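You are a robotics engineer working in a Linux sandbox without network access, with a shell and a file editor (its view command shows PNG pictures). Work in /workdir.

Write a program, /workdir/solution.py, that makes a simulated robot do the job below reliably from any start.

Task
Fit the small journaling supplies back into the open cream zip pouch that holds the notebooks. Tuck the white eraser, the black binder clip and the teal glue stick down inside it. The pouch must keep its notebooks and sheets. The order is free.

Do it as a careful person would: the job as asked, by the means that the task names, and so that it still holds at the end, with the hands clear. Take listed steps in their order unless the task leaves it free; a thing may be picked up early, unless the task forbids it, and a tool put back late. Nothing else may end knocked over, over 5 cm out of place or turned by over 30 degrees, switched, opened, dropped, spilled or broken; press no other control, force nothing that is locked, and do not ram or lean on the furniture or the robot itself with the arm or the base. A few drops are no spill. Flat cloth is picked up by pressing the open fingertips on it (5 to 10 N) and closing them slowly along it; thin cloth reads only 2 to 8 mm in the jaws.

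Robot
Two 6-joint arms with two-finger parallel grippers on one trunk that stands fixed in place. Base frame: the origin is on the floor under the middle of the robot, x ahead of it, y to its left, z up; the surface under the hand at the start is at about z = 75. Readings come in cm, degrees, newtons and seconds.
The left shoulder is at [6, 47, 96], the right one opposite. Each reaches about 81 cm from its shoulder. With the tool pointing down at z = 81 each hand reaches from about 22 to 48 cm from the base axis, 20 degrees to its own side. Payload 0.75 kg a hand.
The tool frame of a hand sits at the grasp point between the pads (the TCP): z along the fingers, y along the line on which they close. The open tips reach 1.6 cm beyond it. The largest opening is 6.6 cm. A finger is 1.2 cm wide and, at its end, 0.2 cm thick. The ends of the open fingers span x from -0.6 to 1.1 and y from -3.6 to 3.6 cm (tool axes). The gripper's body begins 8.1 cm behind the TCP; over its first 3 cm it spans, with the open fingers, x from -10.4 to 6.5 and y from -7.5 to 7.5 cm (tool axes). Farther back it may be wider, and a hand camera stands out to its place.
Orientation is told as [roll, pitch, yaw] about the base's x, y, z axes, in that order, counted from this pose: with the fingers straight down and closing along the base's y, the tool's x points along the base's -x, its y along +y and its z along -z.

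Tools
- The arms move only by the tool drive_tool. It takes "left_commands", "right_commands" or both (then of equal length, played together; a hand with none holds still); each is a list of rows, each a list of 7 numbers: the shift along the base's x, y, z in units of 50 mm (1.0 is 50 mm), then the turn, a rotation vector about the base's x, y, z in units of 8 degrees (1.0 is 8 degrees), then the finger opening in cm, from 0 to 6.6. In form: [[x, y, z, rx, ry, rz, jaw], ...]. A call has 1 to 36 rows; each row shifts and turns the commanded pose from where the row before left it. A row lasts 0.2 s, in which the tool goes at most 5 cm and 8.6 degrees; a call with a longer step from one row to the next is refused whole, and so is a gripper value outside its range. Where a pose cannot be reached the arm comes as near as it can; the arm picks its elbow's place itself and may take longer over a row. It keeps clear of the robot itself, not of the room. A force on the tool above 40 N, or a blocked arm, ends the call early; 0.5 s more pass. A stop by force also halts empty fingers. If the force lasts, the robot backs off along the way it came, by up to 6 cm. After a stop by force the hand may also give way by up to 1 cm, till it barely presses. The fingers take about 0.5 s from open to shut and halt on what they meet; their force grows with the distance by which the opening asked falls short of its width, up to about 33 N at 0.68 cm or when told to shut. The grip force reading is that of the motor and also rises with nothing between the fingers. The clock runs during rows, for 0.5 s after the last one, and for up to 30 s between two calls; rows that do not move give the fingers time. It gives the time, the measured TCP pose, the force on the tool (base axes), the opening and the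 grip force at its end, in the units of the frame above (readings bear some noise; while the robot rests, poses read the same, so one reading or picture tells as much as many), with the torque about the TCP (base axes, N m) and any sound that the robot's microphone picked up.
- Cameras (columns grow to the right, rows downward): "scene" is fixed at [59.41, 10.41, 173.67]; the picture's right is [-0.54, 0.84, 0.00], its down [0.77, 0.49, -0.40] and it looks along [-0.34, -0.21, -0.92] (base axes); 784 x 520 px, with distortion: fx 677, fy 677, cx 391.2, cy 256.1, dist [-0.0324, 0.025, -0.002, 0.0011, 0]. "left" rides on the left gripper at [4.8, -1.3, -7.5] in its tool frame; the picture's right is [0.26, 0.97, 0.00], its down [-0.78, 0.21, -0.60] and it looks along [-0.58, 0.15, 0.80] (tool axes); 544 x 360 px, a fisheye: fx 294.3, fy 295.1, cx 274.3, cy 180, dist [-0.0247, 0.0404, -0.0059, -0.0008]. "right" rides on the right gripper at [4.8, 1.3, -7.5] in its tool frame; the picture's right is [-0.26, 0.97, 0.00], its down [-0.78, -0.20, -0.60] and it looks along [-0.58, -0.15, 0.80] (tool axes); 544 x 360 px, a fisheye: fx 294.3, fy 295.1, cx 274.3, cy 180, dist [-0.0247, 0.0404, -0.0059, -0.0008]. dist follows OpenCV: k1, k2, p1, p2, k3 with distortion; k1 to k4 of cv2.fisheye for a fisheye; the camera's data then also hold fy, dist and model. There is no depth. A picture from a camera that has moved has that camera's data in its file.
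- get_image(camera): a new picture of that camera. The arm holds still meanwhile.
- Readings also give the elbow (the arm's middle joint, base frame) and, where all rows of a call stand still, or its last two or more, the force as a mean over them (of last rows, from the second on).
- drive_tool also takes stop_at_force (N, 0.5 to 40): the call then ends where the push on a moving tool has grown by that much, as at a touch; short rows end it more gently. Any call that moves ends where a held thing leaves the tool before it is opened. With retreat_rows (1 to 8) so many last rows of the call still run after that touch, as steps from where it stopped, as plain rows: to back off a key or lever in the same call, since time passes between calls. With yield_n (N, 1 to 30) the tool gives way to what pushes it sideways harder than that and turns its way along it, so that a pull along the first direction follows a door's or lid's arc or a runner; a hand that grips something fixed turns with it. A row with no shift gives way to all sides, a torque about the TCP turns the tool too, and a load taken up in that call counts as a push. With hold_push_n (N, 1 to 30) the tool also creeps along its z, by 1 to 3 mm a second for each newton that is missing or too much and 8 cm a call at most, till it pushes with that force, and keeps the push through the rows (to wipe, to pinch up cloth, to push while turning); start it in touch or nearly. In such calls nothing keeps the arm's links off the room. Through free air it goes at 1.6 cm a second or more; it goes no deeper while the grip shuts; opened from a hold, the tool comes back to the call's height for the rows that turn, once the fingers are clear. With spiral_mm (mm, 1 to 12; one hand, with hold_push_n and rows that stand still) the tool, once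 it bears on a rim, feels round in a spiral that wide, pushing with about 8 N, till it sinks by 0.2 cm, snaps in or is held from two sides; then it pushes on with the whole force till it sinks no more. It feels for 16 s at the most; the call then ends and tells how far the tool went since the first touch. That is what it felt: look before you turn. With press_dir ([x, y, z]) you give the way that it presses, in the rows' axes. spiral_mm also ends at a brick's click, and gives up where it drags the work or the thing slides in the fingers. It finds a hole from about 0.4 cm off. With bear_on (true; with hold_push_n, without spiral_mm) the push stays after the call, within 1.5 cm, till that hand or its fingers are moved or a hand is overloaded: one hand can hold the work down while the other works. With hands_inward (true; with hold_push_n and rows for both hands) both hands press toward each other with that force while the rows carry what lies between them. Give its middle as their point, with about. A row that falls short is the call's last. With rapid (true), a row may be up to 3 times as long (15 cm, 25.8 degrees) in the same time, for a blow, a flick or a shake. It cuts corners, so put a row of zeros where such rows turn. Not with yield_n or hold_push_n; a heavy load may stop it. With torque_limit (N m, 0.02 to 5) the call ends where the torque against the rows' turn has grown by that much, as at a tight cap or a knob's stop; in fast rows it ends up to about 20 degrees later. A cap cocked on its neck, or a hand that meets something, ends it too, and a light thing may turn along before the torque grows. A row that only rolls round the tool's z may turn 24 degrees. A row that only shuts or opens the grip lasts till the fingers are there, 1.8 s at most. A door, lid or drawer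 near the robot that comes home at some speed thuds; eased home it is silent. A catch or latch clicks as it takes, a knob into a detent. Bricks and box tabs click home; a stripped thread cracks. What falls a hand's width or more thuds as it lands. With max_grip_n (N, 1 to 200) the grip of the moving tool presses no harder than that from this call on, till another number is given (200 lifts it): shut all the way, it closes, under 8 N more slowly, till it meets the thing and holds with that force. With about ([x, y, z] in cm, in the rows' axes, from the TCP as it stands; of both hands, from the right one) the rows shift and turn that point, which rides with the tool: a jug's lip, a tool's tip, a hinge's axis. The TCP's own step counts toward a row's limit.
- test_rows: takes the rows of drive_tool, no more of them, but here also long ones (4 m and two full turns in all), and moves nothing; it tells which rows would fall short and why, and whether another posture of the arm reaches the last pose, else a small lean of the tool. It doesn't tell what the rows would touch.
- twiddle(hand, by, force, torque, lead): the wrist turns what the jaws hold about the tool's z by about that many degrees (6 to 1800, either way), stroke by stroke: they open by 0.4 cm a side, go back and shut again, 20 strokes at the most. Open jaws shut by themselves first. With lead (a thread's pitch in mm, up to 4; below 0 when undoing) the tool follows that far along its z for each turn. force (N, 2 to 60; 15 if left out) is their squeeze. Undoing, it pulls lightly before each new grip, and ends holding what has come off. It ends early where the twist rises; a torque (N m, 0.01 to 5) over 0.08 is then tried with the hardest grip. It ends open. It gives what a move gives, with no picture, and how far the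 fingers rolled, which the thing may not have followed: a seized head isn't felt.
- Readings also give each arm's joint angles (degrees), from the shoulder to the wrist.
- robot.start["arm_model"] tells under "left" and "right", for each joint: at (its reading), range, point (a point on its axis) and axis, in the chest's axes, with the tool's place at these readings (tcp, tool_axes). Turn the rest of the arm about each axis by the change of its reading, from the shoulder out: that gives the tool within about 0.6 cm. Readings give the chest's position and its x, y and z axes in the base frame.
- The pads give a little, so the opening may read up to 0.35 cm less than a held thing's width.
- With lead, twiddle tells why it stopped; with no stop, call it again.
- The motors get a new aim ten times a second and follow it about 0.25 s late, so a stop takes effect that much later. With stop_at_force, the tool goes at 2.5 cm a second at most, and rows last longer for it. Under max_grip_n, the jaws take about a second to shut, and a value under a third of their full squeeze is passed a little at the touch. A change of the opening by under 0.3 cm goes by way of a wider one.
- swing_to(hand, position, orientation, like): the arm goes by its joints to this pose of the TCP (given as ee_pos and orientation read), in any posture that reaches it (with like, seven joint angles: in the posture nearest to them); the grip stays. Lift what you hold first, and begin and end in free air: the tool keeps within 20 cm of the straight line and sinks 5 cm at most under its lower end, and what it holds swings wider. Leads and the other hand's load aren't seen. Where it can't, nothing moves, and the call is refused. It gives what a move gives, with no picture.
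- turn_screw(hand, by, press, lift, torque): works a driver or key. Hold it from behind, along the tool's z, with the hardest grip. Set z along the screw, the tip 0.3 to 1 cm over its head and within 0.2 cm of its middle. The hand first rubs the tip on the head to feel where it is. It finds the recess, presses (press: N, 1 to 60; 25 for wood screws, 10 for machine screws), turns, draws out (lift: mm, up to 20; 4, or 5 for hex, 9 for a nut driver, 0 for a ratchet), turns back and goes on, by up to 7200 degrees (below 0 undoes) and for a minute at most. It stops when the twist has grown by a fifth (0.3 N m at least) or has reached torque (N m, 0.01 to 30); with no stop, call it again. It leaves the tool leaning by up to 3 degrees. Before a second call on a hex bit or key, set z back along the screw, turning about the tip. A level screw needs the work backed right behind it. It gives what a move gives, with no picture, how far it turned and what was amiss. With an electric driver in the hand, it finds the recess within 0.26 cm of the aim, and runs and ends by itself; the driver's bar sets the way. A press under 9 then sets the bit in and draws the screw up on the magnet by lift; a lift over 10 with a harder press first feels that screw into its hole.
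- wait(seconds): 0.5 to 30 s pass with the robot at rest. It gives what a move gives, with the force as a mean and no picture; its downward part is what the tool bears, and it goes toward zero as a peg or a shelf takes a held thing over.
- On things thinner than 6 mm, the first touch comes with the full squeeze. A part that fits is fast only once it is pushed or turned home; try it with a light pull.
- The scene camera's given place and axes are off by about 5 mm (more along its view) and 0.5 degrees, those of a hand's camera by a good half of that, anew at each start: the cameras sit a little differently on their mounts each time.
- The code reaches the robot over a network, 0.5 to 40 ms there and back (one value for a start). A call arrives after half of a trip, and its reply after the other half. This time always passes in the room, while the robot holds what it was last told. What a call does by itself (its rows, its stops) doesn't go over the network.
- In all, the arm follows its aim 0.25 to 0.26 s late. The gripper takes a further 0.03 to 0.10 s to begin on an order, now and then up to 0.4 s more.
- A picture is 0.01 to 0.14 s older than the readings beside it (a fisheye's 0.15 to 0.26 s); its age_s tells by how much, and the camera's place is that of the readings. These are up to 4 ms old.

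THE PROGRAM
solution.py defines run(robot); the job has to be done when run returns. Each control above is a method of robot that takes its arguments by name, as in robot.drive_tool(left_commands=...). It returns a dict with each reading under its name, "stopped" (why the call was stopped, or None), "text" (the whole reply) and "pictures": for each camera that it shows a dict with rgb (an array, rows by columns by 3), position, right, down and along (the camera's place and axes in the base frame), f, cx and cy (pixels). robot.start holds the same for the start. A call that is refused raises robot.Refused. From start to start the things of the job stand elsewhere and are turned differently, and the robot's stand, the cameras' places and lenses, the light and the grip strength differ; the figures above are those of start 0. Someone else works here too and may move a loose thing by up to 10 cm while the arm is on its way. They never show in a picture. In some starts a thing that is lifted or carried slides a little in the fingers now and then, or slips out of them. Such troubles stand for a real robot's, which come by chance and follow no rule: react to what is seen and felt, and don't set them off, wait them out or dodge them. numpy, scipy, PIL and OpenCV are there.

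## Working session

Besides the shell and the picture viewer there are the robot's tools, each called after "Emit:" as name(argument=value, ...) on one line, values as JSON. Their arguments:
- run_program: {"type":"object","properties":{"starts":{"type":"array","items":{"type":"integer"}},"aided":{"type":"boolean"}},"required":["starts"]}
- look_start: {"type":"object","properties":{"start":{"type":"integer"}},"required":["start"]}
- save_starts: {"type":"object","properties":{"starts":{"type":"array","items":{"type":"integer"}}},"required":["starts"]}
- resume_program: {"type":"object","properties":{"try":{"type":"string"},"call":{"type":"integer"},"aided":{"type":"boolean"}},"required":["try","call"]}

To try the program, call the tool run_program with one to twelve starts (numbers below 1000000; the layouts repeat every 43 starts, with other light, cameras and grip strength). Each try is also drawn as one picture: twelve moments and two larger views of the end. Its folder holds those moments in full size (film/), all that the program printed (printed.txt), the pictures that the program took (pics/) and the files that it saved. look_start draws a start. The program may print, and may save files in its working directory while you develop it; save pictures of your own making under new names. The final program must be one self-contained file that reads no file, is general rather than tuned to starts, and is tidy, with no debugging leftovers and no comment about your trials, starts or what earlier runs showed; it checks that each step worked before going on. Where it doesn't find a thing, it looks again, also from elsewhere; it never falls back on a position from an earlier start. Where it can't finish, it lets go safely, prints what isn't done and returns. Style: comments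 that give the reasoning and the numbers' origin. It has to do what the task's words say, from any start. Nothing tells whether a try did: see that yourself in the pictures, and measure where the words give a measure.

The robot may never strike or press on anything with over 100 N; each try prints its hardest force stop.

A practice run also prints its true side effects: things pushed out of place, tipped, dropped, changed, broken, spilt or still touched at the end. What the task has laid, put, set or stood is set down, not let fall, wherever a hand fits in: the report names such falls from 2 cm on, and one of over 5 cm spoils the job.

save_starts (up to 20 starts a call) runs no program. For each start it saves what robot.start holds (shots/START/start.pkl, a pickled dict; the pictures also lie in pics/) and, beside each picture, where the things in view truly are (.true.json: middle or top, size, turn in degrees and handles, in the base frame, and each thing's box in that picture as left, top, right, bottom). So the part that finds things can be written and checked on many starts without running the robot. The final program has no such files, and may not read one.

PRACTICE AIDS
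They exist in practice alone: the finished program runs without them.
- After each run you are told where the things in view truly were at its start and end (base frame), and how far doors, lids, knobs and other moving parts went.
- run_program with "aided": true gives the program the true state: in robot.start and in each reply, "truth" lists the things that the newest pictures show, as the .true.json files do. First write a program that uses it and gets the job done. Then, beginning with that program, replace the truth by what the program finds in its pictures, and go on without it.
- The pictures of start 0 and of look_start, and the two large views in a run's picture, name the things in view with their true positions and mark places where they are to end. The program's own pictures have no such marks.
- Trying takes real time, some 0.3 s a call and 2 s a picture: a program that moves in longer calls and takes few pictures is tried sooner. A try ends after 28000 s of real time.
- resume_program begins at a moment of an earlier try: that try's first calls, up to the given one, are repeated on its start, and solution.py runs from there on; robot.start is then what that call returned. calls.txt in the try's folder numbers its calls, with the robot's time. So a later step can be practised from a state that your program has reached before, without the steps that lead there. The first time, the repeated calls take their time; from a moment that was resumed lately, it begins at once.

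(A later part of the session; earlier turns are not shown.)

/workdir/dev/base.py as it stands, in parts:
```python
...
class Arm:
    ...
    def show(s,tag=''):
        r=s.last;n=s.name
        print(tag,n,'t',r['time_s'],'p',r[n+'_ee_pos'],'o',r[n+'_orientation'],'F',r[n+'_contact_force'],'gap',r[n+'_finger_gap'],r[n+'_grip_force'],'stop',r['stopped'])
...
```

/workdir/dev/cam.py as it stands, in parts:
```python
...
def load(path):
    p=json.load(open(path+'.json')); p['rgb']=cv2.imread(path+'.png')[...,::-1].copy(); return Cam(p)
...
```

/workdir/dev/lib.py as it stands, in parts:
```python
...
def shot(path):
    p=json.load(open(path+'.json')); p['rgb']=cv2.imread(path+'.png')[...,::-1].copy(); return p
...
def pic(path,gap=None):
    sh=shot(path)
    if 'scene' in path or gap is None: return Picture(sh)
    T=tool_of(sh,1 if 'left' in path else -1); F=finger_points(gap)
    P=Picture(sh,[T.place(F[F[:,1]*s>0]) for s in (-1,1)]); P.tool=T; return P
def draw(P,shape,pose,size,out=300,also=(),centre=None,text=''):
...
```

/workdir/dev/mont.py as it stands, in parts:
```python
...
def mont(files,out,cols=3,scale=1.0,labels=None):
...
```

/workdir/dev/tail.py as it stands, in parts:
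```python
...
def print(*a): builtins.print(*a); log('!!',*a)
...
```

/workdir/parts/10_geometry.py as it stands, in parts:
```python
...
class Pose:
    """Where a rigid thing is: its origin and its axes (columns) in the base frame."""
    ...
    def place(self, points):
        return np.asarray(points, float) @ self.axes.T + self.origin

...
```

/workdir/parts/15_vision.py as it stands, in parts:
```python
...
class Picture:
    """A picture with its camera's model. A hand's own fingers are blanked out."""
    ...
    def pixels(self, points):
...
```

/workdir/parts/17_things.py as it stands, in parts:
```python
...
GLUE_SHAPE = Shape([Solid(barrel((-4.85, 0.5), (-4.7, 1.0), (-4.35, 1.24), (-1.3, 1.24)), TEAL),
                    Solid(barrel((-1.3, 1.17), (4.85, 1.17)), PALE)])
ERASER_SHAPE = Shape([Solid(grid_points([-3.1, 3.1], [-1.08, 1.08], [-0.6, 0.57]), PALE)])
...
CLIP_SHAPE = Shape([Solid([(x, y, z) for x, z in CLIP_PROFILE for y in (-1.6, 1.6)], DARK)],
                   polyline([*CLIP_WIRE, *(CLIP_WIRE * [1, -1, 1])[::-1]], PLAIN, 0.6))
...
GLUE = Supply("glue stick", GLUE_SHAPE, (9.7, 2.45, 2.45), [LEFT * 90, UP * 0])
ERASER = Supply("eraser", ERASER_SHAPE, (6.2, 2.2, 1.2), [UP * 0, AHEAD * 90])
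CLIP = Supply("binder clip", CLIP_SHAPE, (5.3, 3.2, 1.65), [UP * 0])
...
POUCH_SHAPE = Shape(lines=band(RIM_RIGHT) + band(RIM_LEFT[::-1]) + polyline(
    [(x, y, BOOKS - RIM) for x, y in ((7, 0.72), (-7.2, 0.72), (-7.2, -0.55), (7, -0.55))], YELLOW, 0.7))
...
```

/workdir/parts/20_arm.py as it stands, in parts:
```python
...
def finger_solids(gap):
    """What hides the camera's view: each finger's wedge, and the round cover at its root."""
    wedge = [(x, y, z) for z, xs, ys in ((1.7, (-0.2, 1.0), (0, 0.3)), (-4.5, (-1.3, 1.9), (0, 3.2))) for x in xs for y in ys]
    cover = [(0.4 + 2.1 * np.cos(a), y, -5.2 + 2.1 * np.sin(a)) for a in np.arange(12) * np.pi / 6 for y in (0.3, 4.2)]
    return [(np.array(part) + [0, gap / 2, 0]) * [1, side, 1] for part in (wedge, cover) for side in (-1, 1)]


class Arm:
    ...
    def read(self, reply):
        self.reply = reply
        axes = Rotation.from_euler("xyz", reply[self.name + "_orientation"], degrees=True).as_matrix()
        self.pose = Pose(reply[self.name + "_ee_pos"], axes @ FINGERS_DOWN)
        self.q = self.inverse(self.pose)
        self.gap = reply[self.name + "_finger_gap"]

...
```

View /workdir/runs/019_start0/film.png

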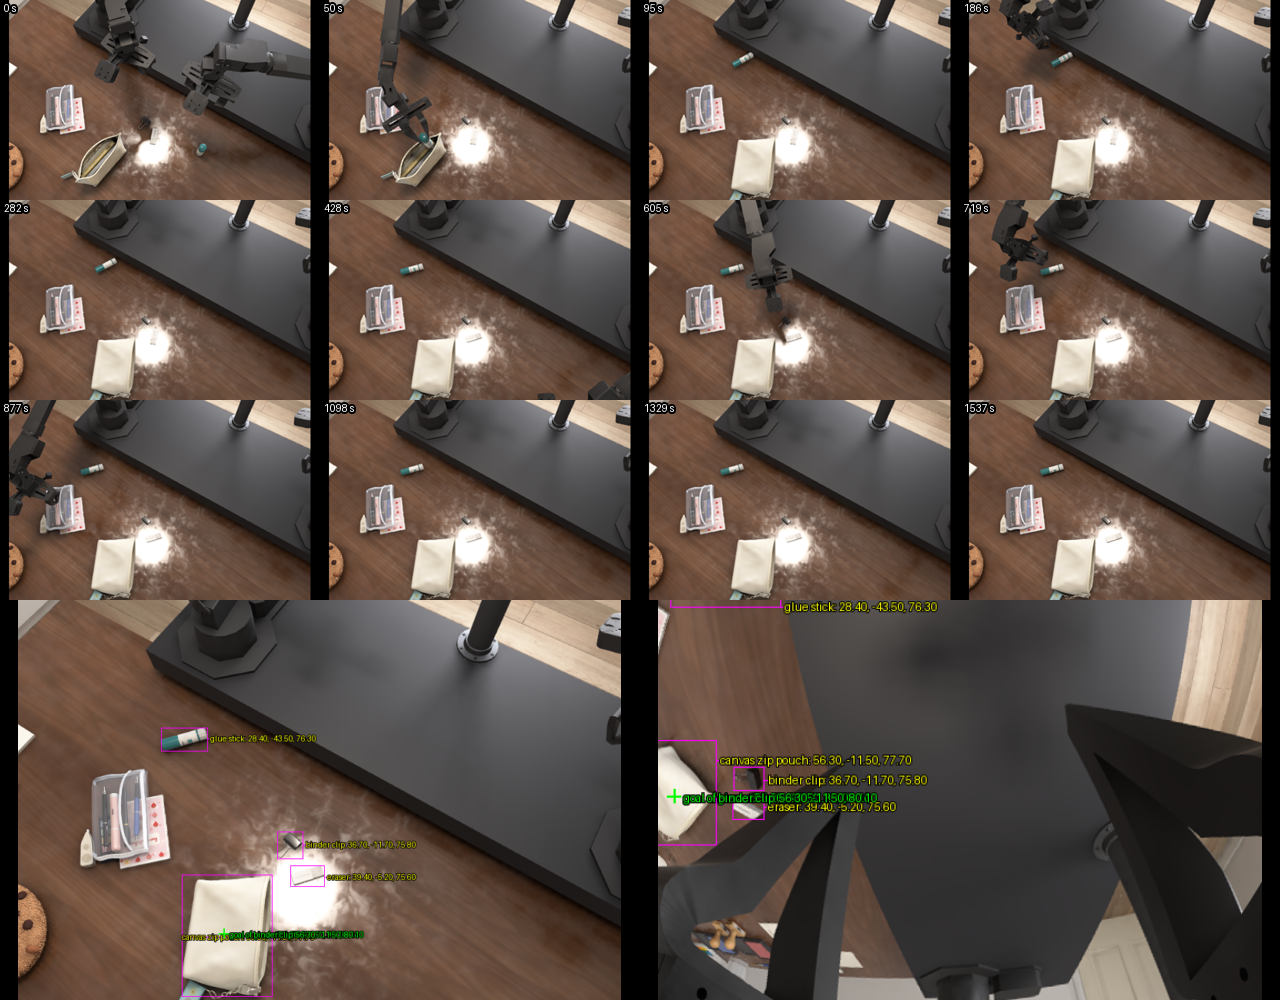

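```bash
cd /workdir && cut -c1-170 runs/019_start3/log.txt | grep -v "cand" | head -90; cat > dev/show.py <<'E'
# python dev/show.py RUN [who|pic-prefix ...] : overlays of recorded fits
exec(open('/workdir/dev/lib.py').read())
run=sys.argv[1]; sel=sys.argv[2:]
R=pickle.load(open(f'/workdir/runs/{run}/rec.pkl','rb'))
SH={'glue stick':GLUE_SHAPE,'eraser':ERASER_SHAPE,'binder clip':CLIP_SHAPE,'canvas zip pouch':POUCH_SHAPE}
ims=[]
for r in R:
    if r['kind']=='fit' and any(s==r['who'] or r['pic'].startswith(s) for s in sel):
        P=pic(f"/workdir/runs/{run}/pics/{r['pic']}")
        ims.append(draw(P,SH[r['name']],Pose(*r['pose']),28 if 'pouch' in r['name'] else 13,out=480 if len(sel)<4 else 320,also=[Pose(*r['guess'])][:0],text=f"{r['pic']} {r['who']} {r['q']:.2f}"))
mont(ims,min(len(ims),3 if len(sel)<4 else 4))
E
cat dev/mont.py; ls runs/019_start0/pics | head -12
```

```text
== glue stick t=0
  located [34.1  1.6 79.8] 0
take left hd-140 tilt50 open6.6 cost0.0 comfort35 q[42. 50. 68. 51. 78. 63.]
  009_left take gl q0.76 v1.00 d[-0.4  1.2  0.3] w[ 1.  4. -1.]
  011_left take gl q0.51 v1.00 d[-0.2  0.2 -0.1] w[-1.  1.  0.]
  013_left take gl q0.48 v1.00 d[0.  0.1 0.1] w[-1. -2. -0.]
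  taken gap 2.2 foot[-6.7 -0.   5.5] tilt50
  020_left check_load gl q0.39 v1.00 d[-0.   0.2 -0.2] w[ 0. -0. -0.]
  020_left sight_pouch ca q0.58 v0.85 d[1.1 1.2 0.7] w[-3.  2. -1.]
tuck left q[ 40.  29.  75.  32.  33. 138.] tilt50 foot[-6.7  0.2  5.4]
   believed centre[-8.7  6.6 94.6] foot[-8.7  6.6 89.8] | gl[-7.8  7.  94.3] t6 [89.3, 99.3] kr-2.7 gr-1.5 ye-0.0
  022_left check_load gl q0.46 v1.00 d[-0. -0.  0.] w[ 0. -1.  1.]
   believed centre[-5.2  0.2 91.8] foot[-5.1  0.3 87. ] | gl[-4.3  0.7 91.4] t6 [86.4, 96.4] kr-2.9 gr-1.5 ye-0.0
   believed centre[-8.7  0.1 92.3] foot[-8.7  0.1 87.4] | gl[-7.9  0.4 91.8] t6 [86.8, 96.8] kr-2.8 gr-1.6 ye-0.1
   sink False
   believed centre[-8.6 -0.2 91.2] foot[-8.6 -0.2 86.3] | gl[-7.8  0.4 90.8] t5 [85.8, 95.8] kr-3.0 gr-1.6 ye-0.1
   believed centre[-8.9  0.2 91.2] foot[-8.9  0.3 86.4] | gl[-8.   0.6 90.8] t6 [85.8, 95.8] kr-2.7 gr-1.6 ye-0.1
   believed centre[-9.2  0.1 91.3] foot[-9.2  0.2 86.4] | gl[-8.3  0.5 90.8] t6 [85.8, 95.8] kr-2.7 gr-1.6 ye-0.1
   sink False
   believed centre[-9.2  0.1 91.1] foot[-9.2  0.2 86.2] | gl[-8.3  0.4 90.7] t6 [85.7, 95.7] kr-2.9 gr-1.7 ye-0.2
   believed centre[-9.2  0.1 91.3] foot[-9.2  0.2 86.5] | gl[-8.3  0.4 90.9] t7 [85.9, 95.9] kr-2.8 gr-1.7 ye-0.1
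   believed centre[-9.6  0.1 91.6] foot[-9.7  0.2 86.8] | gl[-8.7  0.8 91.2] t6 [86.2, 96.2] kr-2.8 gr-1.7 ye-0.2
   sink True
   believed centre[-10.    0.2  88.4] foot[-10.    0.4  83.6] | gl[-9.   0.8 88.1] t6 [83.1, 93.1] kr-2.7 gr-1.6 ye-0.1
   sink True
   believed centre[-8.9 -0.3 84.4] foot[-8.9 -0.3 79.6] | gl[-8.2  0.1 84.1] t5 [79.1, 89.0] kr-2.6 gr-1.5 ye0.0
  END gl[-8.2  0.9 80.8] t1 [75.9, 85.7] | er[-23.9 -16.6  75.6] t0 [75.0, 76.2] | bi[-20.  -37.7  75.8] t0 [75.0, 76.7] [57.0, -5.5, 80.6]
== eraser t=72.4
  located [ 31.8 -22.5  75.6] -63
take right hd-63 tilt38 open6.0 cost0.0 comfort35 q[ 63.  39. 102. -32.  68. 147.]
  083_right take er q0.70 v1.00 d[-1.2  0.9  0.2] w[-1.  2. -1.]
  085_right take er q0.65 v1.00 d[-0.2  0.2  0.1] w[-0. -0. -1.]
  087_right take er q0.55 v1.00 d[ 0.1  0.  -0.1] w[-1. -0. -0.]
STOP 89 stopped in row 4 (right hand): the held thing left the tool; the commanded pose is now the measured one
!! eraser: it slipped out of the fingers
== eraser t=118.5
  located [ 52.2 -37.1  75.6] -136
take right hd44 tilt38 open6.0 cost0.0 comfort35 q[  -1.   31.  120.   89.   26. -126.]
  111_right take er q0.39 v1.00 d[ 1.   0.2 -0.5] w[4. 1. 0.]
  113_right take er q0.30 v1.00 d[-0.   0.2  0.1] w[ 1.  0. -5.]
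!! eraser: it is no longer where it was
== eraser t=164.2
  located [ 31.5 -22.7  75.6] -64
take right hd116 tilt38 open6.0 cost0.0 comfort35 q[  18.   29.  123.   54.   49. -142.]
  129_right take er q0.62 v1.00 d[-1.3  1.2  0.3] w[ 3.  1. -1.]
  131_right take er q0.58 v1.00 d[ 0.1  0.1 -0.1] w[ 0.  0. -0.]
  133_right take er q0.51 v1.00 d[-0.2 -0.  -0.1] w[-0.  0.  1.]
STOP 135 stopped in row 1 (right hand): the force on the tool passed its limit at 40 N (the readings are from after the stop); the commanded pose is now the measured one
!! eraser: the grip is not sound
== eraser t=206.1
  located [ 30.8 -22.9  75.6] 116
take right hd116 tilt38 open6.0 cost0.0 comfort35 q[  19.   29.  125.   55.   48. -143.]
  150_right take er q0.61 v1.00 d[ 1.4 -1.2  0.2] w[-2. -1. -0.]
  152_right take er q0.58 v1.00 d[-0.1 -0.1  0.1] w[ 0. -0.  0.]
  154_right take er q0.51 v1.00 d[ 0.2 -0.  -0.1] w[0. 1. 0.]
  taken gap 2.09 foot[-3.8 -0.   4.9] tilt51
  160_right check_load er q0.59 v1.00 d[ 0.1 -0.1 -0.3] w[-0.  3. -0.]
  160_right sight_pouch ca q0.37 v1.00 d[-1.5  1.   0.5] w[-2. -3.  2.]
tuck right q[18. 29. 81. 56. 56. 91.] tilt49 foot[-3.6 -0.1  5.3]
   believed centre[-0.6 -8.8 92.6] foot[-0.7 -8.7 89.5] | er[-1.7 -9.9 93.3] t92 [90.2, 96.4] kr-2.7 gr-1.5 ye-0.1
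  162_right check_load er q0.54 v1.00 d[ 0. -0.  0.] w[-0.  0.  0.]
   believed centre[ 0.8 -0.9 89.6] foot[ 0.8 -0.7 86.5] | er[ 0.3 -2.1 90.4] t92 [87.2, 93.5] kr-2.7 gr-1.5 ye-0.1
   believed centre[ 0.7 -3.8 89.6] foot[ 0.7 -3.7 86.5] | er[-0.  -5.  90.4] t92 [87.2, 93.5] kr-2.7 gr-1.6 ye-0.2
   sink True
   believed centre[ 0.9 -3.4 86.9] foot[ 0.9 -3.3 83.8] | er[ 0.2 -4.7 87.6] t92 [84.5, 90.7] kr-2.7 gr-1.6 ye-0.2
   sink True
   believed centre[ 0.7 -3.3 84.9] foot[ 0.7 -3.2 81.9] | er[ 0.1 -4.6 85.6] t92 [82.5, 88.7] kr-2.7 gr-1.6 ye-0.2
  END gl[-8.2  0.9 80.8] t1 [76.0, 85.7] | er[ 0.1 -4.6 78.1] t90 [75.0, 81.2] | bi[-20.  -37.7  75.8] t0 [75.0, 76.7] [57.0, -5.5, 80.6]
== binder clip t=271.7
!! binder clip: it is not to be seen
== binder clip t=415.5
  located [29.7 30.3 75.8] -108
take left hd-108 tilt38 open6.6 cost0.0 comfort35 q[   5.   25.  135.   56.   46. -152.]
  311_left take bi q0.07 v0.45 d[-3.1 -1.1 -2.9] w[ 1. -0. -2.]
!! binder clip: it is no longer where it was
== binder clip t=534.6
  located [49.4 60.4 75.8] -63
  plan_move True 3.1 s
take left hd-63 tilt15 open6.6 cost1.8 comfort33 q[ -26.   37.   96.   20.   49. -102.]
  338_left take bi q0.28 v1.00 d[ 2.1 -0.5  3.1] w[  3.   1. -23.]
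!! binder clip: it is no longer where it was
== binder clip t=593.0
  located [30.1 30.2 75.8] -108
  plan_move True 3.7 s
take left hd-108 tilt15 open6.6 cost1.8 comfort33 q[  21.   17.  136.   31.   30. -114.]
  392_left take bi q0.16 v1.00 d[-1.5  1.  -2.3] w[ 1. -0. -1.]
!! binder clip: it is no longer where it was
== binder clip t=711.2
!! binder clip: it is not to be seen
== binder clip t=860.5
import cv2,numpy as np,sys
def mont(files,out,cols=3,scale=1.0,labels=None):
    ims=[cv2.imread(f) if isinstance(f,str) else f for f in files]
    ims=[cv2.resize(i,None,fx=scale,fy=scale,interpolation=cv2.INTER_AREA if scale<1 else cv2.INTER_CUBIC) for i in ims]
    h=max(i.shape[0] for i in ims); w=max(i.shape[1] for i in ims)
    rows=(len(ims)+cols-1)//cols
    M=np.zeros((rows*h,cols*w,3),np.uint8)
    for k,i in enumerate(ims):
        r,c=divmod(k,cols); M[r*h:r*h+i.shape[0],c*w:c*w+i.shape[1]]=i
        if labels: cv2.putText(M,str(labels[k]),(c*w+4,r*h+16),0,0.5,(0,255,255),1)
    cv2.imwrite(out,M)
if __name__=='__main__':
    mont(sys.argv[4:],sys.argv[1],int(sys.argv[2]),float(sys.argv[3]),[f.split('/')[-1][:-4] for f in sys.argv[4:]])
000_left.json
000_left.png
000_right.json
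000_right.png
000_scene.json
000_scene.png
004_scene.json
004_scene.png
008_left.json
008_left.png
014_right.json
014_right.png
```

```bash
cd /workdir && head -30 runs/019_start0/calls.txt | cut -c1-150; ls runs/019_start0/pics | grep png | head -20; ls runs/019_start0/pics | wc -l; ls runs/019_start0; cat runs/019_start0/pics/004_scene.json | head -c 900
```

```text
1 3.5 s drive_tool
2 7.1 s drive_tool
3 7.1 s get_image
4 13.0 s drive_tool
5 13.9 s drive_tool
6 13.9 s get_image
7 21.3 s drive_tool
8 25.6 s drive_tool
9 26.5 s drive_tool
10 26.5 s get_image
11 28.1 s drive_tool
12 28.1 s get_image
13 30.4 s drive_tool
14 30.4 s get_image
15 31.8 s drive_tool
16 32.9 s drive_tool
17 34.2 s drive_tool
18 36.2 s drive_tool
19 43.9 s drive_tool
20 46.4 s drive_tool
21 47.3 s drive_tool
22 47.4 s get_image
23 50.3 s drive_tool
24 50.4 s get_image
25 51.8 s drive_tool
26 53.2 s drive_tool
27 54.3 s drive_tool
28 54.3 s get_image
29 56.6 s drive_tool
30 58.6 s drive_tool
000_left.png
000_right.png
000_scene.png
004_scene.png
008_left.png
014_right.png
016_right.png
018_right.png
028_right.png
031_right.png
035_right.png
039_right.png
048_right.png
059_right.png
063_right.png
066_scene.png
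070_right.png
073_right.png
079_left.png
084_right.png
430
calls.txt
film
film.png
log.txt
pics
printed.txt
rec.pkl
solution.py
{"position": [59.41, 10.41, 173.67], "right": [-0.5353, 0.8447, 0.0], "down": [0.7746, 0.4909, -0.3988], "along": [-0.3368, -0.2135, -0.9171], "f": 677.0, "cx": 391.2, "cy": 256.1, "fy": 677.0, "dist": [-0.0324, 0.025, -0.002, 0.0011, 0], "model": "radial", "age_s": 0.034}
```

```bash
cd /workdir && cat >> dev/lib.py <<'E'
SH={'glue stick':GLUE_SHAPE,'eraser':ERASER_SHAPE,'binder clip':CLIP_SHAPE,'canvas zip pouch':POUCH_SHAPE}
SUP={s.name:s for s in (GLUE,ERASER,CLIP)}
class Run:
    def __init__(s,name):
        s.name=name; s.R=pickle.load(open(f'/workdir/runs/{name}/rec.pkl','rb'))
        fs=sorted((f[:-4] for f in glob.glob(f'/workdir/runs/{name}/pics/*.png') if not f.split('/')[-1].startswith('000')),key=lambda f:int(f.split('/')[-1].split('_')[0]))
        s.pics={r['pic']:dict(r,path=f) for r,f in zip([r for r in s.R if r['kind']=='pic'],fs)}
        s.fits=[r for r in s.R if r['kind']=='fit']
    def pic(s,n):
        r=s.pics[n]; sh=shot(r['path'])
        if r['tool'] is None: return Picture(sh)
        T=Pose(*r['tool']); P=Picture(sh,[T.place(p) for p in finger_solids(r['gap'])]); P.tool=T; return P
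def show(ims,cols,scale=1.0): mont(ims,'/workdir/view/m.png',min(cols,len(ims)),scale)
E
cat > dev/show.py <<'E'
# python dev/show.py RUN SIZE [who|pic-prefix ...] : overlays of recorded fits
exec(open('/workdir/dev/lib.py').read())
run=Run(sys.argv[1]); out=int(sys.argv[2]); sel=sys.argv[3:]
ims=[]
for r in run.fits:
    if any(s==r['who'] or r['pic'].startswith(s) for s in sel):
        P=run.pic(r['pic'])
        ims.append(draw(P,SH[r['name']],Pose(*r['pose']),28 if 'pouch' in r['name'] else 13,out=out,text=f"{r['pic']} {r['who']} {r['q']:.2f}"))
show(ims,1400//out)
E
python dev/show.py 019_start0 680 022; cp view/m.png view/a.png;  python dev/show.py 019_start3 680 020 160; python - <<'E'
import cv2,numpy as np
a=cv2.imread('/workdir/view/a.png');b=cv2.imread('/workdir/view/m.png')
cv2.imwrite('/workdir/view/m.png',np.hstack([a[:,680:],b[:680,680:],b[680:,680:]]))
E
```

```text
(no output)
```

View /workdir/view/m.png

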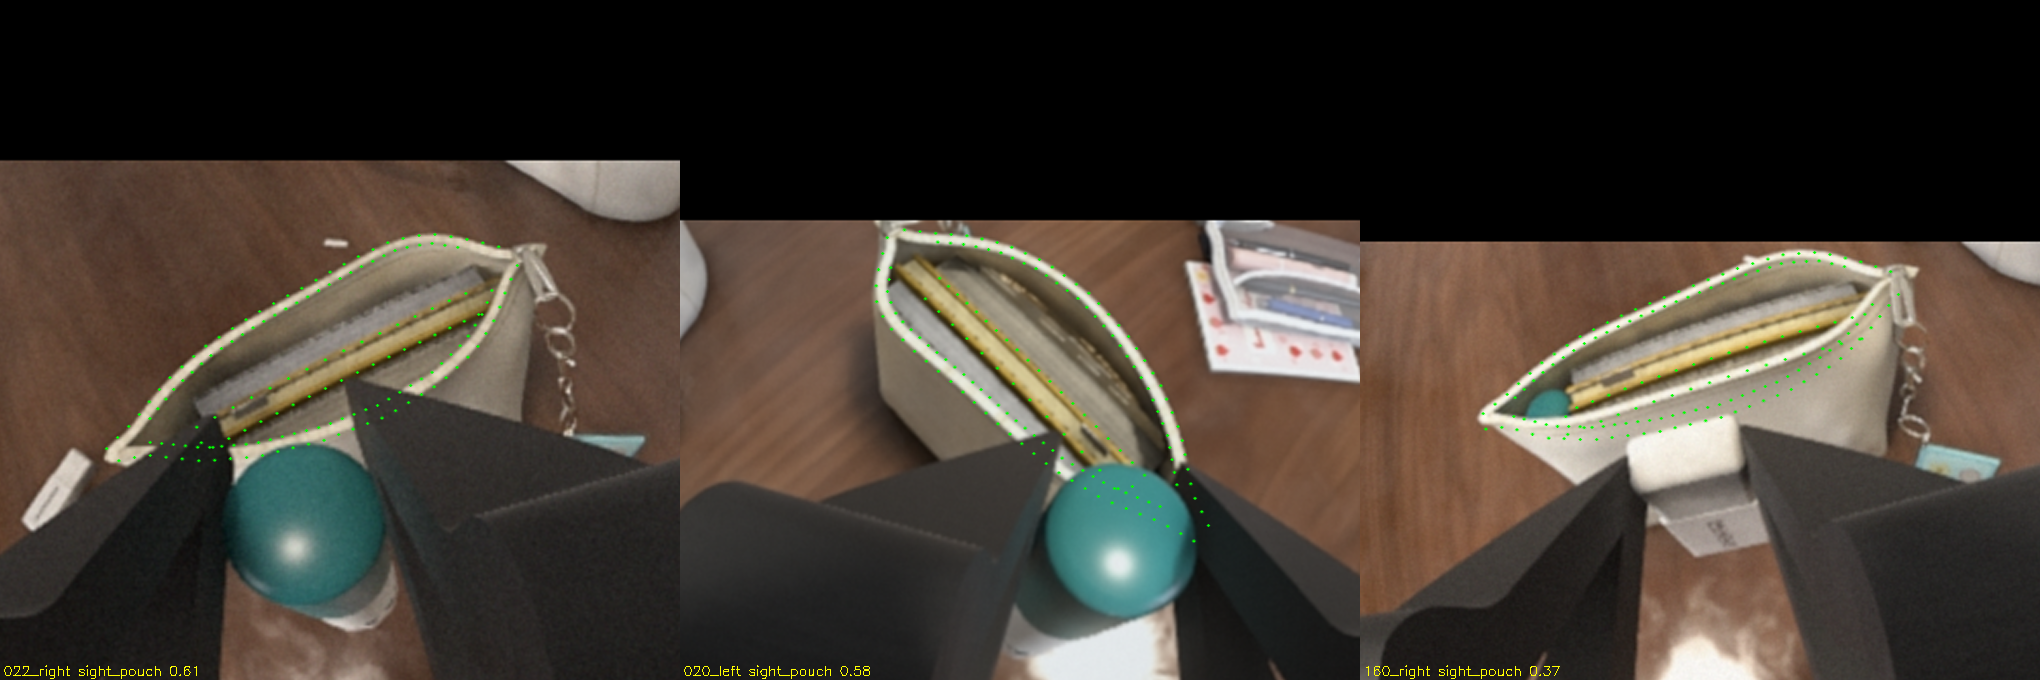

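```bash
cd /workdir && python - <<'E'
exec(open('/workdir/dev/lib.py').read())
a=Run('019_start0'); b=Run('019_start3')
print([k for k in a.pics][:12],[k for k in b.pics if 15<int(k[:3])<70 or 158<int(k[:3])<200])
L=[(a,'024_right'),(a,'028_right'),(b,'022_left'),(b,'026_left'),(b,'162_right')]
ks=[k for k in b.pics if 162<int(k[:3])<200]; L+=[(b,ks[0])]
show([r.pics[k]['path']+'.png' for r,k in L if k in r.pics],3)
E
```

```text
['003_scene', '006_left', '010_right', '012_right', '014_right', '022_right', '024_right', '028_right', '031_right', '039_right', '049_right', '052_right'] ['020_left', '022_left', '026_left', '029_left', '034_left', '037_left', '039_left', '044_left', '046_left', '048_left', '057_left', '067_left', '160_right', '162_right', '164_right', '167_right', '176_right', '182_right', '185_right', '187_scene', '190_left', '194_right', '198_right']
```

View /workdir/view/m.png

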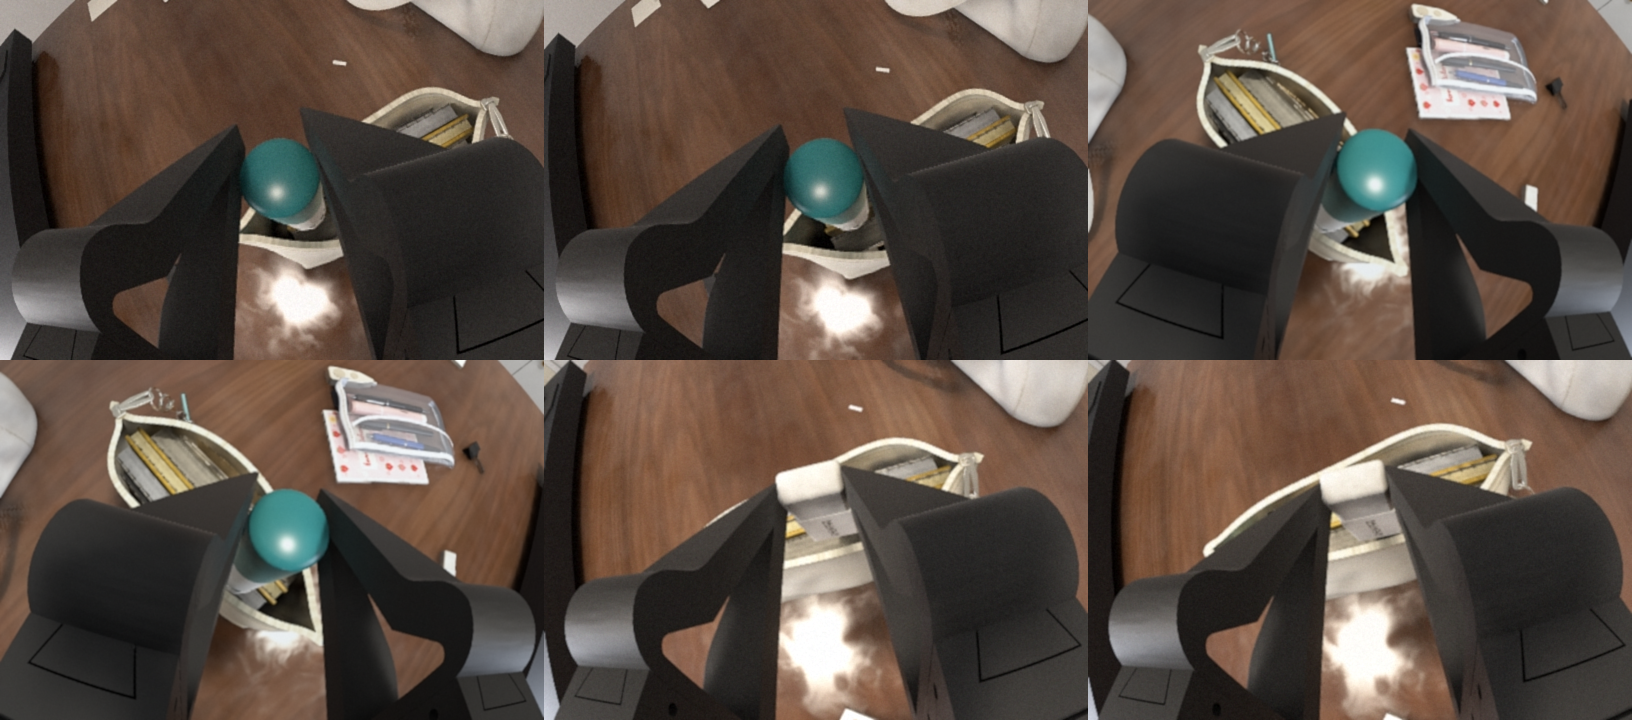

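```bash
cd /workdir && python dev/show.py 019_start3 340 083 085 087 129 131 133 150 152 154 111 113; grep -n "def grab\|def pick\|def take" -A28 dev/exp_head.py | head -90; sed -n '128,137p' runs/019_start3/calls.txt
```

```text
53:    def take(n,a,p):
54-        P=pose_of(n); a.jaw=6.2; go(a,Pose(at_height(p.origin,96),p.axes)); a.line(p.shifted(UP*5)); look(a.name); a.line(p.shifted(UP*2))
55-        look(a.name); a.settle(p,tries=2,within=.3); look(a.name)
56-        if np.linalg.norm(pose_of(n).origin-P.origin)>1: print('moved'); up(a); return False
57-        a.set_jaws(0); print('take',n,a.name,'gap',a.gap,a.reply['time_s']); look(a.name)
58-        if a.gap<1: a.set_jaws(6.2); up(a); return False
59-        return True
60-    def fetch(n,A=None):
61-        A=A or [a for a in arms if insert_axes(a,n)]
62-        for k in range(5):
63-            look('scene'); g=grasps(n,pose_of(n),True,A)
64-            if g:
65-                _,a,p=g[0]
66-                if take(n,a,p.shifted(-UP*.3*k+level(bearing(p.axes[:,2]))*.3*k)):
67-                    up(a); look(a.name); look('scene')
68-                    if known[n]['centre'][2]>85: return a
69-                    print('not lifted'); a.set_jaws(6.2)
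70-                continue
71-            g=grasps(n,pose_of(n),False,arms); _,a,p=g[0]; rel=pose_of(n).inverse()@p; opts=[]
72-            for x in (30,36,42):
73-                for y in range(-24,25,8):
74-                    for h in range(-90,91,30):
75-                        S=Pose.upright([x,y,75],h); q=S@rel; gg=grasps(n,S,True,A)
76-                        if gg and min(a.ease(q),a.ease(q.shifted(UP*10)))>5 and clear(q,blocks(n))>2: opts.append((gg[0][0]-.1*np.linalg.norm(S.origin-p.origin),q))
77-            q=max(opts,key=lambda t:t[0])[1]
78-            if take(n,a,p):
79-                up(a,95); go(a,Pose(at_height(q.origin,95),q.axes)); a.line(q.shifted(UP*2)); a.line(q,step=1); a.set_jaws(6); up(a); print('relayed')
80-    class Held:
81-        def __init__(s,n,a,hd=None,tilt=None):
128 195.5 s drive_tool
129 195.5 s get_image
130 197.5 s drive_tool
131 197.5 s get_image
132 199.7 s drive_tool
133 199.7 s get_image
134 201.1 s drive_tool
135 201.9 s drive_tool
136 202.8 s drive_tool
137 203.7 s drive_tool
```

View /workdir/view/m.png

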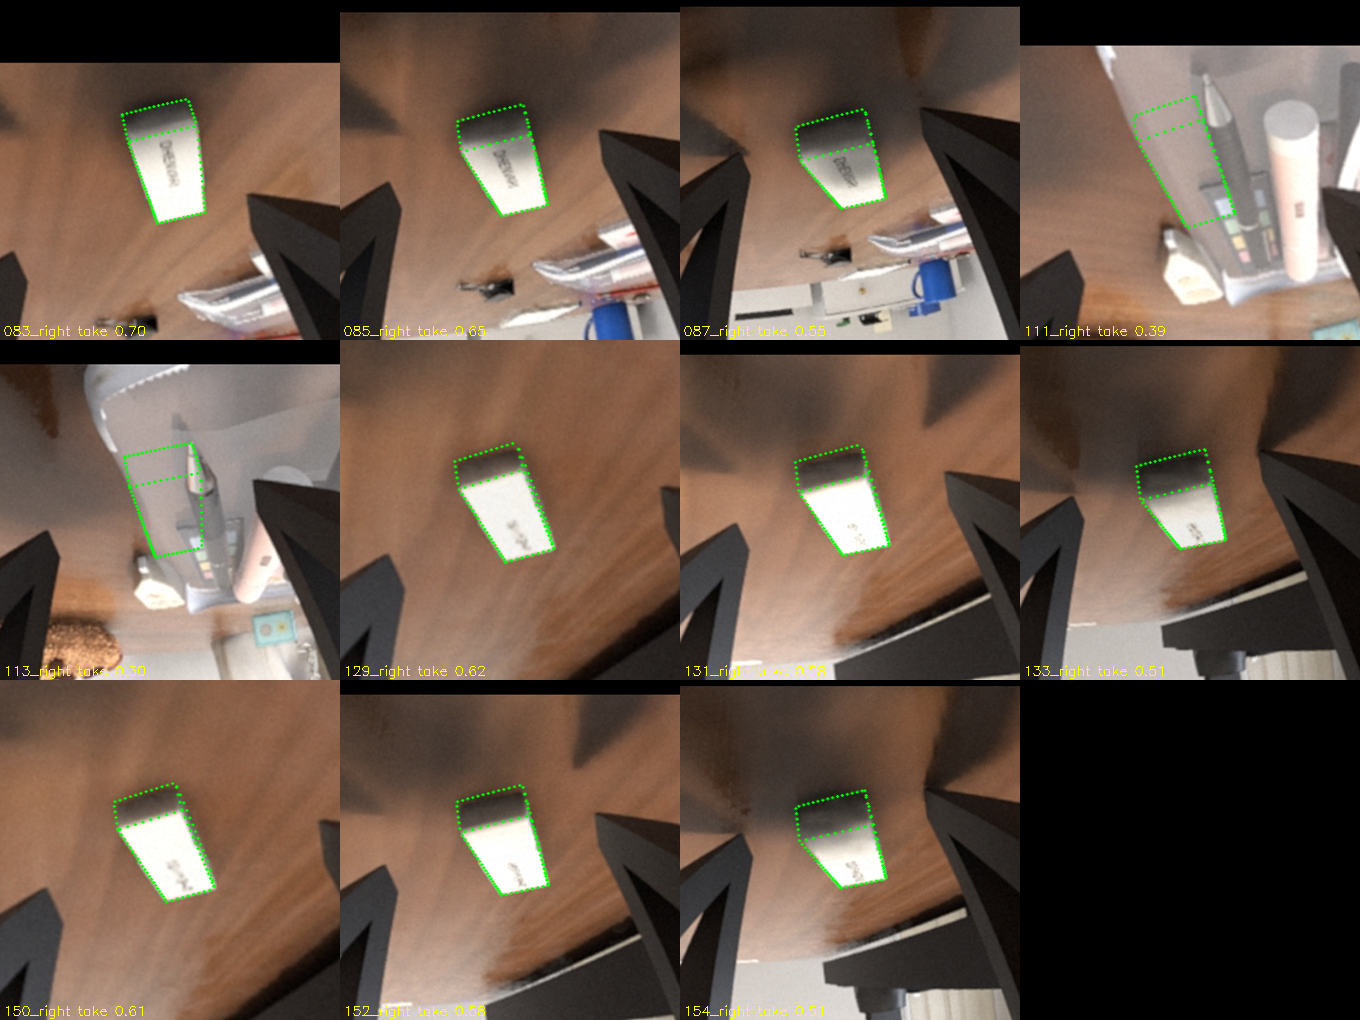

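```bash
cd /workdir && python - <<'E'
exec(open('/workdir/dev/lib.py').read())
ims=[];n=0
for rn in ('019_start0','019_start3'):
    run=Run(rn); seen=set(); T=[];F=[]
    for r in run.R:
        if r['kind']=='search' and r['name']=='binder clip':
            t=run.pics[r['pic']]['truth'].get('binder clip')
            for p,q,v in r['found']:
                ok=t and np.linalg.norm((p[0]-t['centre'])[:2])<4
                (T if ok else F).append((q,r['pic'],p))
    F=[f for f in F if f[2][0][0]>19]
    T.sort(key=lambda x:-x[0]);F.sort(key=lambda x:-x[0])
    for L,tag in ((T[::max(1,len(T)//7)][:7],'T'),(F[:40:3],'F')):
        for q,n,p in L:
            ims.append(draw(run.pic(n),CLIP_SHAPE,Pose(*p),11,out=200,text=f'{tag} {n} {q:.2f}'))
show(ims,7)
E
```

```text
(no output)
```

View /workdir/view/m.png

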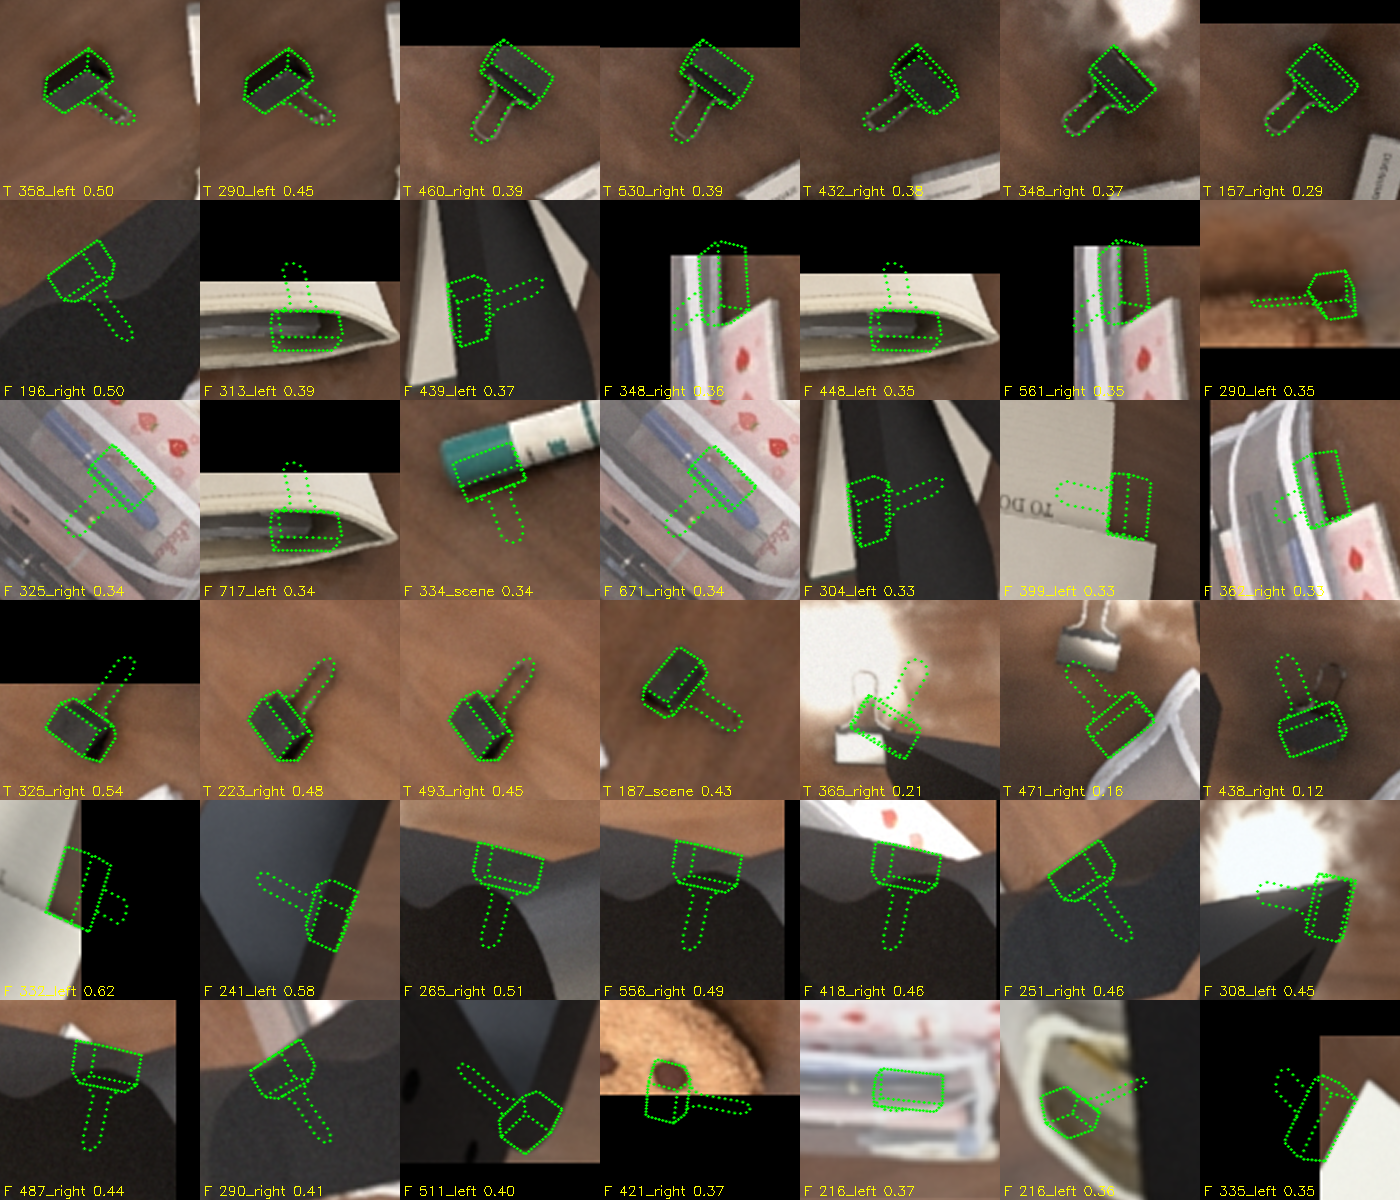

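```bash
cd /workdir && grep "cand" runs/019_start3/log.txt | sed -n '1,40p' | cut -c1-140; python - <<'E'
exec(open('/workdir/dev/lib.py').read())
a=Run('019_start0'); b=Run('019_start3')
ims=[]
for r,k in [(a,'006_left'),(a,'277_right'),(a,'348_right'),(b,'190_left'),(b,'194_right'),(b,'198_right')]:
    P=r.pic(k); im=np.uint8(P.rgb[...,::-1]).copy(); c,_=cv2.findContours(np.uint8(P.free==0),cv2.RETR_LIST,1); cv2.drawContours(im,c,-1,(0,255,0),1)
    for n,t in r.pics[k]['truth'].items():
        if n in SUP: cv2.circle(im,np.int32(P.pixels(np.array(t['centre']))),4,(0,0,255))
    print(k,P.camera.origin.round(),P.camera.axes[:,2].round(2))
    ims.append(im)
show(ims,3)
E
```

```text
  003_scene cand gl 0.49@[34  2]* 0.46@[ 32 -24] 0.43@[ 31 -21] true [34.6, 3.3, 79.8] 26.0
  006_left cand gl 0.71@[35  2]* 0.28@[ 67 -19] 0.26@[37 -1] true [34.6, 3.3, 79.8] 26.0
  006_left cand er 0.46@[ 61 -16] 0.45@[ 42 -45] 0.43@[37  0] 
  006_left cand bi 0.32@[ 43 -40] 0.22@[ 65 -17] 0.20@[28  2] 
  072_scene cand er 0.73@[ 32 -23]* 0.40@[ 58 -36] 0.35@[ 48 -38] true [32.2, -20.8, 75.6] -65.0
  079_right cand er 0.79@[ 32 -21]* 0.53@[ 31 -22]* 0.39@[ 49 -38] true [32.2, -20.8, 75.6] -65.0
  079_right cand gl 0.52@[ 33 -23] 0.52@[ 31 -20] 0.30@[ 43 -34] 
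  079_right cand bi 0.47@[ 35 -42]* 0.26@[ 30 -20] 0.25@[ 35 -19] 
  094_scene cand er 0.74@[ 31 -23]* 0.40@[ 58 -36] 0.35@[ 48 -38] true [31.8, -20.9, 75.6] -65.0
  101_right cand er 0.42@[ 44 -31] 0.38@[ 48 -37] 0.36@[ 51 -40] true [31.8, -20.9, 75.6] -65.0
  105_right cand er 0.67@[ 31 -21]* 0.41@[ 41 -35] 0.41@[ 41 -36] true [31.8, -20.9, 75.6] -65.0
  108_right cand er 0.55@[ 52 -37] 0.46@[ 52 -38] 0.42@[ 52 -32] true [31.8, -20.9, 75.6] -65.0
  108_right cand gl 0.42@[ 50 -38] 0.29@[ 53 -25] 0.20@[ 49 -27] 
  108_right cand bi 0.28@[ 50 -29] 0.26@[ 54 -35] 0.21@[ 78 -37] 
  118_scene cand er 0.74@[ 31 -23]* 0.40@[ 58 -36] 0.34@[ 68 -15] true [31.8, -20.9, 75.6] -65.0
  125_right cand er 0.77@[ 32 -21]* 0.51@[ 31 -22]* 0.39@[ 49 -39] true [31.8, -20.9, 75.6] -65.0
  125_right cand gl 0.55@[ 31 -20] 0.54@[ 32 -23] 0.33@[ 43 -34] 
  125_right cand bi 0.47@[ 35 -42]* 0.22@[ 31 -19] 0.21@[ 31 -22] 
  140_scene cand er 0.73@[ 31 -23]* 0.40@[ 58 -36] 0.35@[ 68 -15] true [31.2, -21.1, 75.6] -65.0
  147_right cand er 0.79@[ 31 -22]* 0.53@[ 30 -22]* 0.43@[ 46 -36] true [31.2, -21.1, 75.6] -65.0
  147_right cand gl 0.63@[ 30 -20] 0.52@[ 32 -23] 0.30@[ 43 -34] 
  147_right cand bi 0.49@[ 35 -42]* 0.22@[ 35 -21] 0.21@[ 28 -24] 
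  187_scene cand bi 0.43@[ 34 -44]* 0.22@[71 44] 0.17@[ 79 -46] true [35.0, -42.1, 75.8] 72.0
  194_right cand bi 0.55@[ 41 -56] 0.30@[ 34 -42]* 0.26@[ 40 -22] true [35.0, -42.1, 75.8] 72.0
  198_right cand bi 0.37@[ 34 -42]* 0.25@[ 42 -32] 0.23@[ 42 -35] true [35.0, -42.1, 75.8] 72.0
  202_left cand bi 0.28@[74 48] 0.27@[66 46] 0.23@[62 53] true [35.0, -42.1, 75.8] 72.0
  205_left cand bi 0.28@[74 53] 0.28@[67 49] 0.28@[71 48] true [35.0, -42.1, 75.8] 72.0
  208_left cand bi 0.27@[71 47] 0.26@[66 49] 0.23@[58 61] true [35.0, -42.1, 75.8] 72.0
  212_right cand bi 0.22@[ 75 -39] 0.21@[ 68 -42] 0.20@[ 60 -34] true [35.0, -42.1, 75.8] 72.0
  216_left cand bi 0.37@[ 35 -49] 0.37@[ 55 -37] 0.32@[ 44 -40] true [35.0, -42.1, 75.8] 72.0
  220_right cand bi 0.23@[ 44 -27] 0.21@[ 40 -35] 0.19@[ 33 -40]* true [35.0, -42.1, 75.8] 72.0
  223_right cand bi 0.48@[ 35 -42]* 0.27@[ 50 -39] 0.24@[ 42 -34] true [35.0, -42.1, 75.8] 72.0
  227_left cand bi 0.40@[ 40 -15] 0.24@[62 49] 0.17@[50 40] true [35.0, -42.1, 75.8] 72.0
  231_right cand bi 0.29@[ 55 -33] 0.28@[56  1] 0.26@[61 -2] true [35.0, -42.1, 75.8] 72.0
  234_right cand bi 0.22@[ 78 -37] 0.20@[ 69 -33] 0.19@[ 50 -34] true [35.0, -42.1, 75.8] 72.0
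  237_right cand bi 0.50@[ 41 -55] 0.26@[ 32 -17] 0.22@[ 57 -34] true [35.0, -42.1, 75.8] 72.0
  241_left cand bi 0.58@[48 19] 0.46@[30 30] 0.34@[57 12] true [35.0, -42.1, 75.8] 72.0
  244_left cand bi 0.28@[68 46] 0.12@[65 43] true [35.0, -42.1, 75.8] 72.0
  247_left cand bi 0.28@[20 -3] 0.19@[44 -6] 0.18@[19 -6] true [35.0, -42.1, 75.8] 72.0
  251_right cand bi 0.46@[41 -2] 0.33@[ 43 -34] 0.21@[ 49 -11] true [35.0, -42.1, 75.8] 72.0
006_left [ 32.  11. 101.] [ 0.28 -0.12 -0.95]
277_right [ 34. -11. 101.] [ 0.29  0.1  -0.95]
348_right [ 34. -11. 101.] [ 0.3   0.1  -0.95]
190_left [ 56.   2. 101.] [-0.05 -0.14 -0.99]
194_right [ 33. -41. 101.] [ 0.28 -0.12 -0.95]
198_right [ 41. -53. 101.] [ 0.21 -0.21 -0.95]
```

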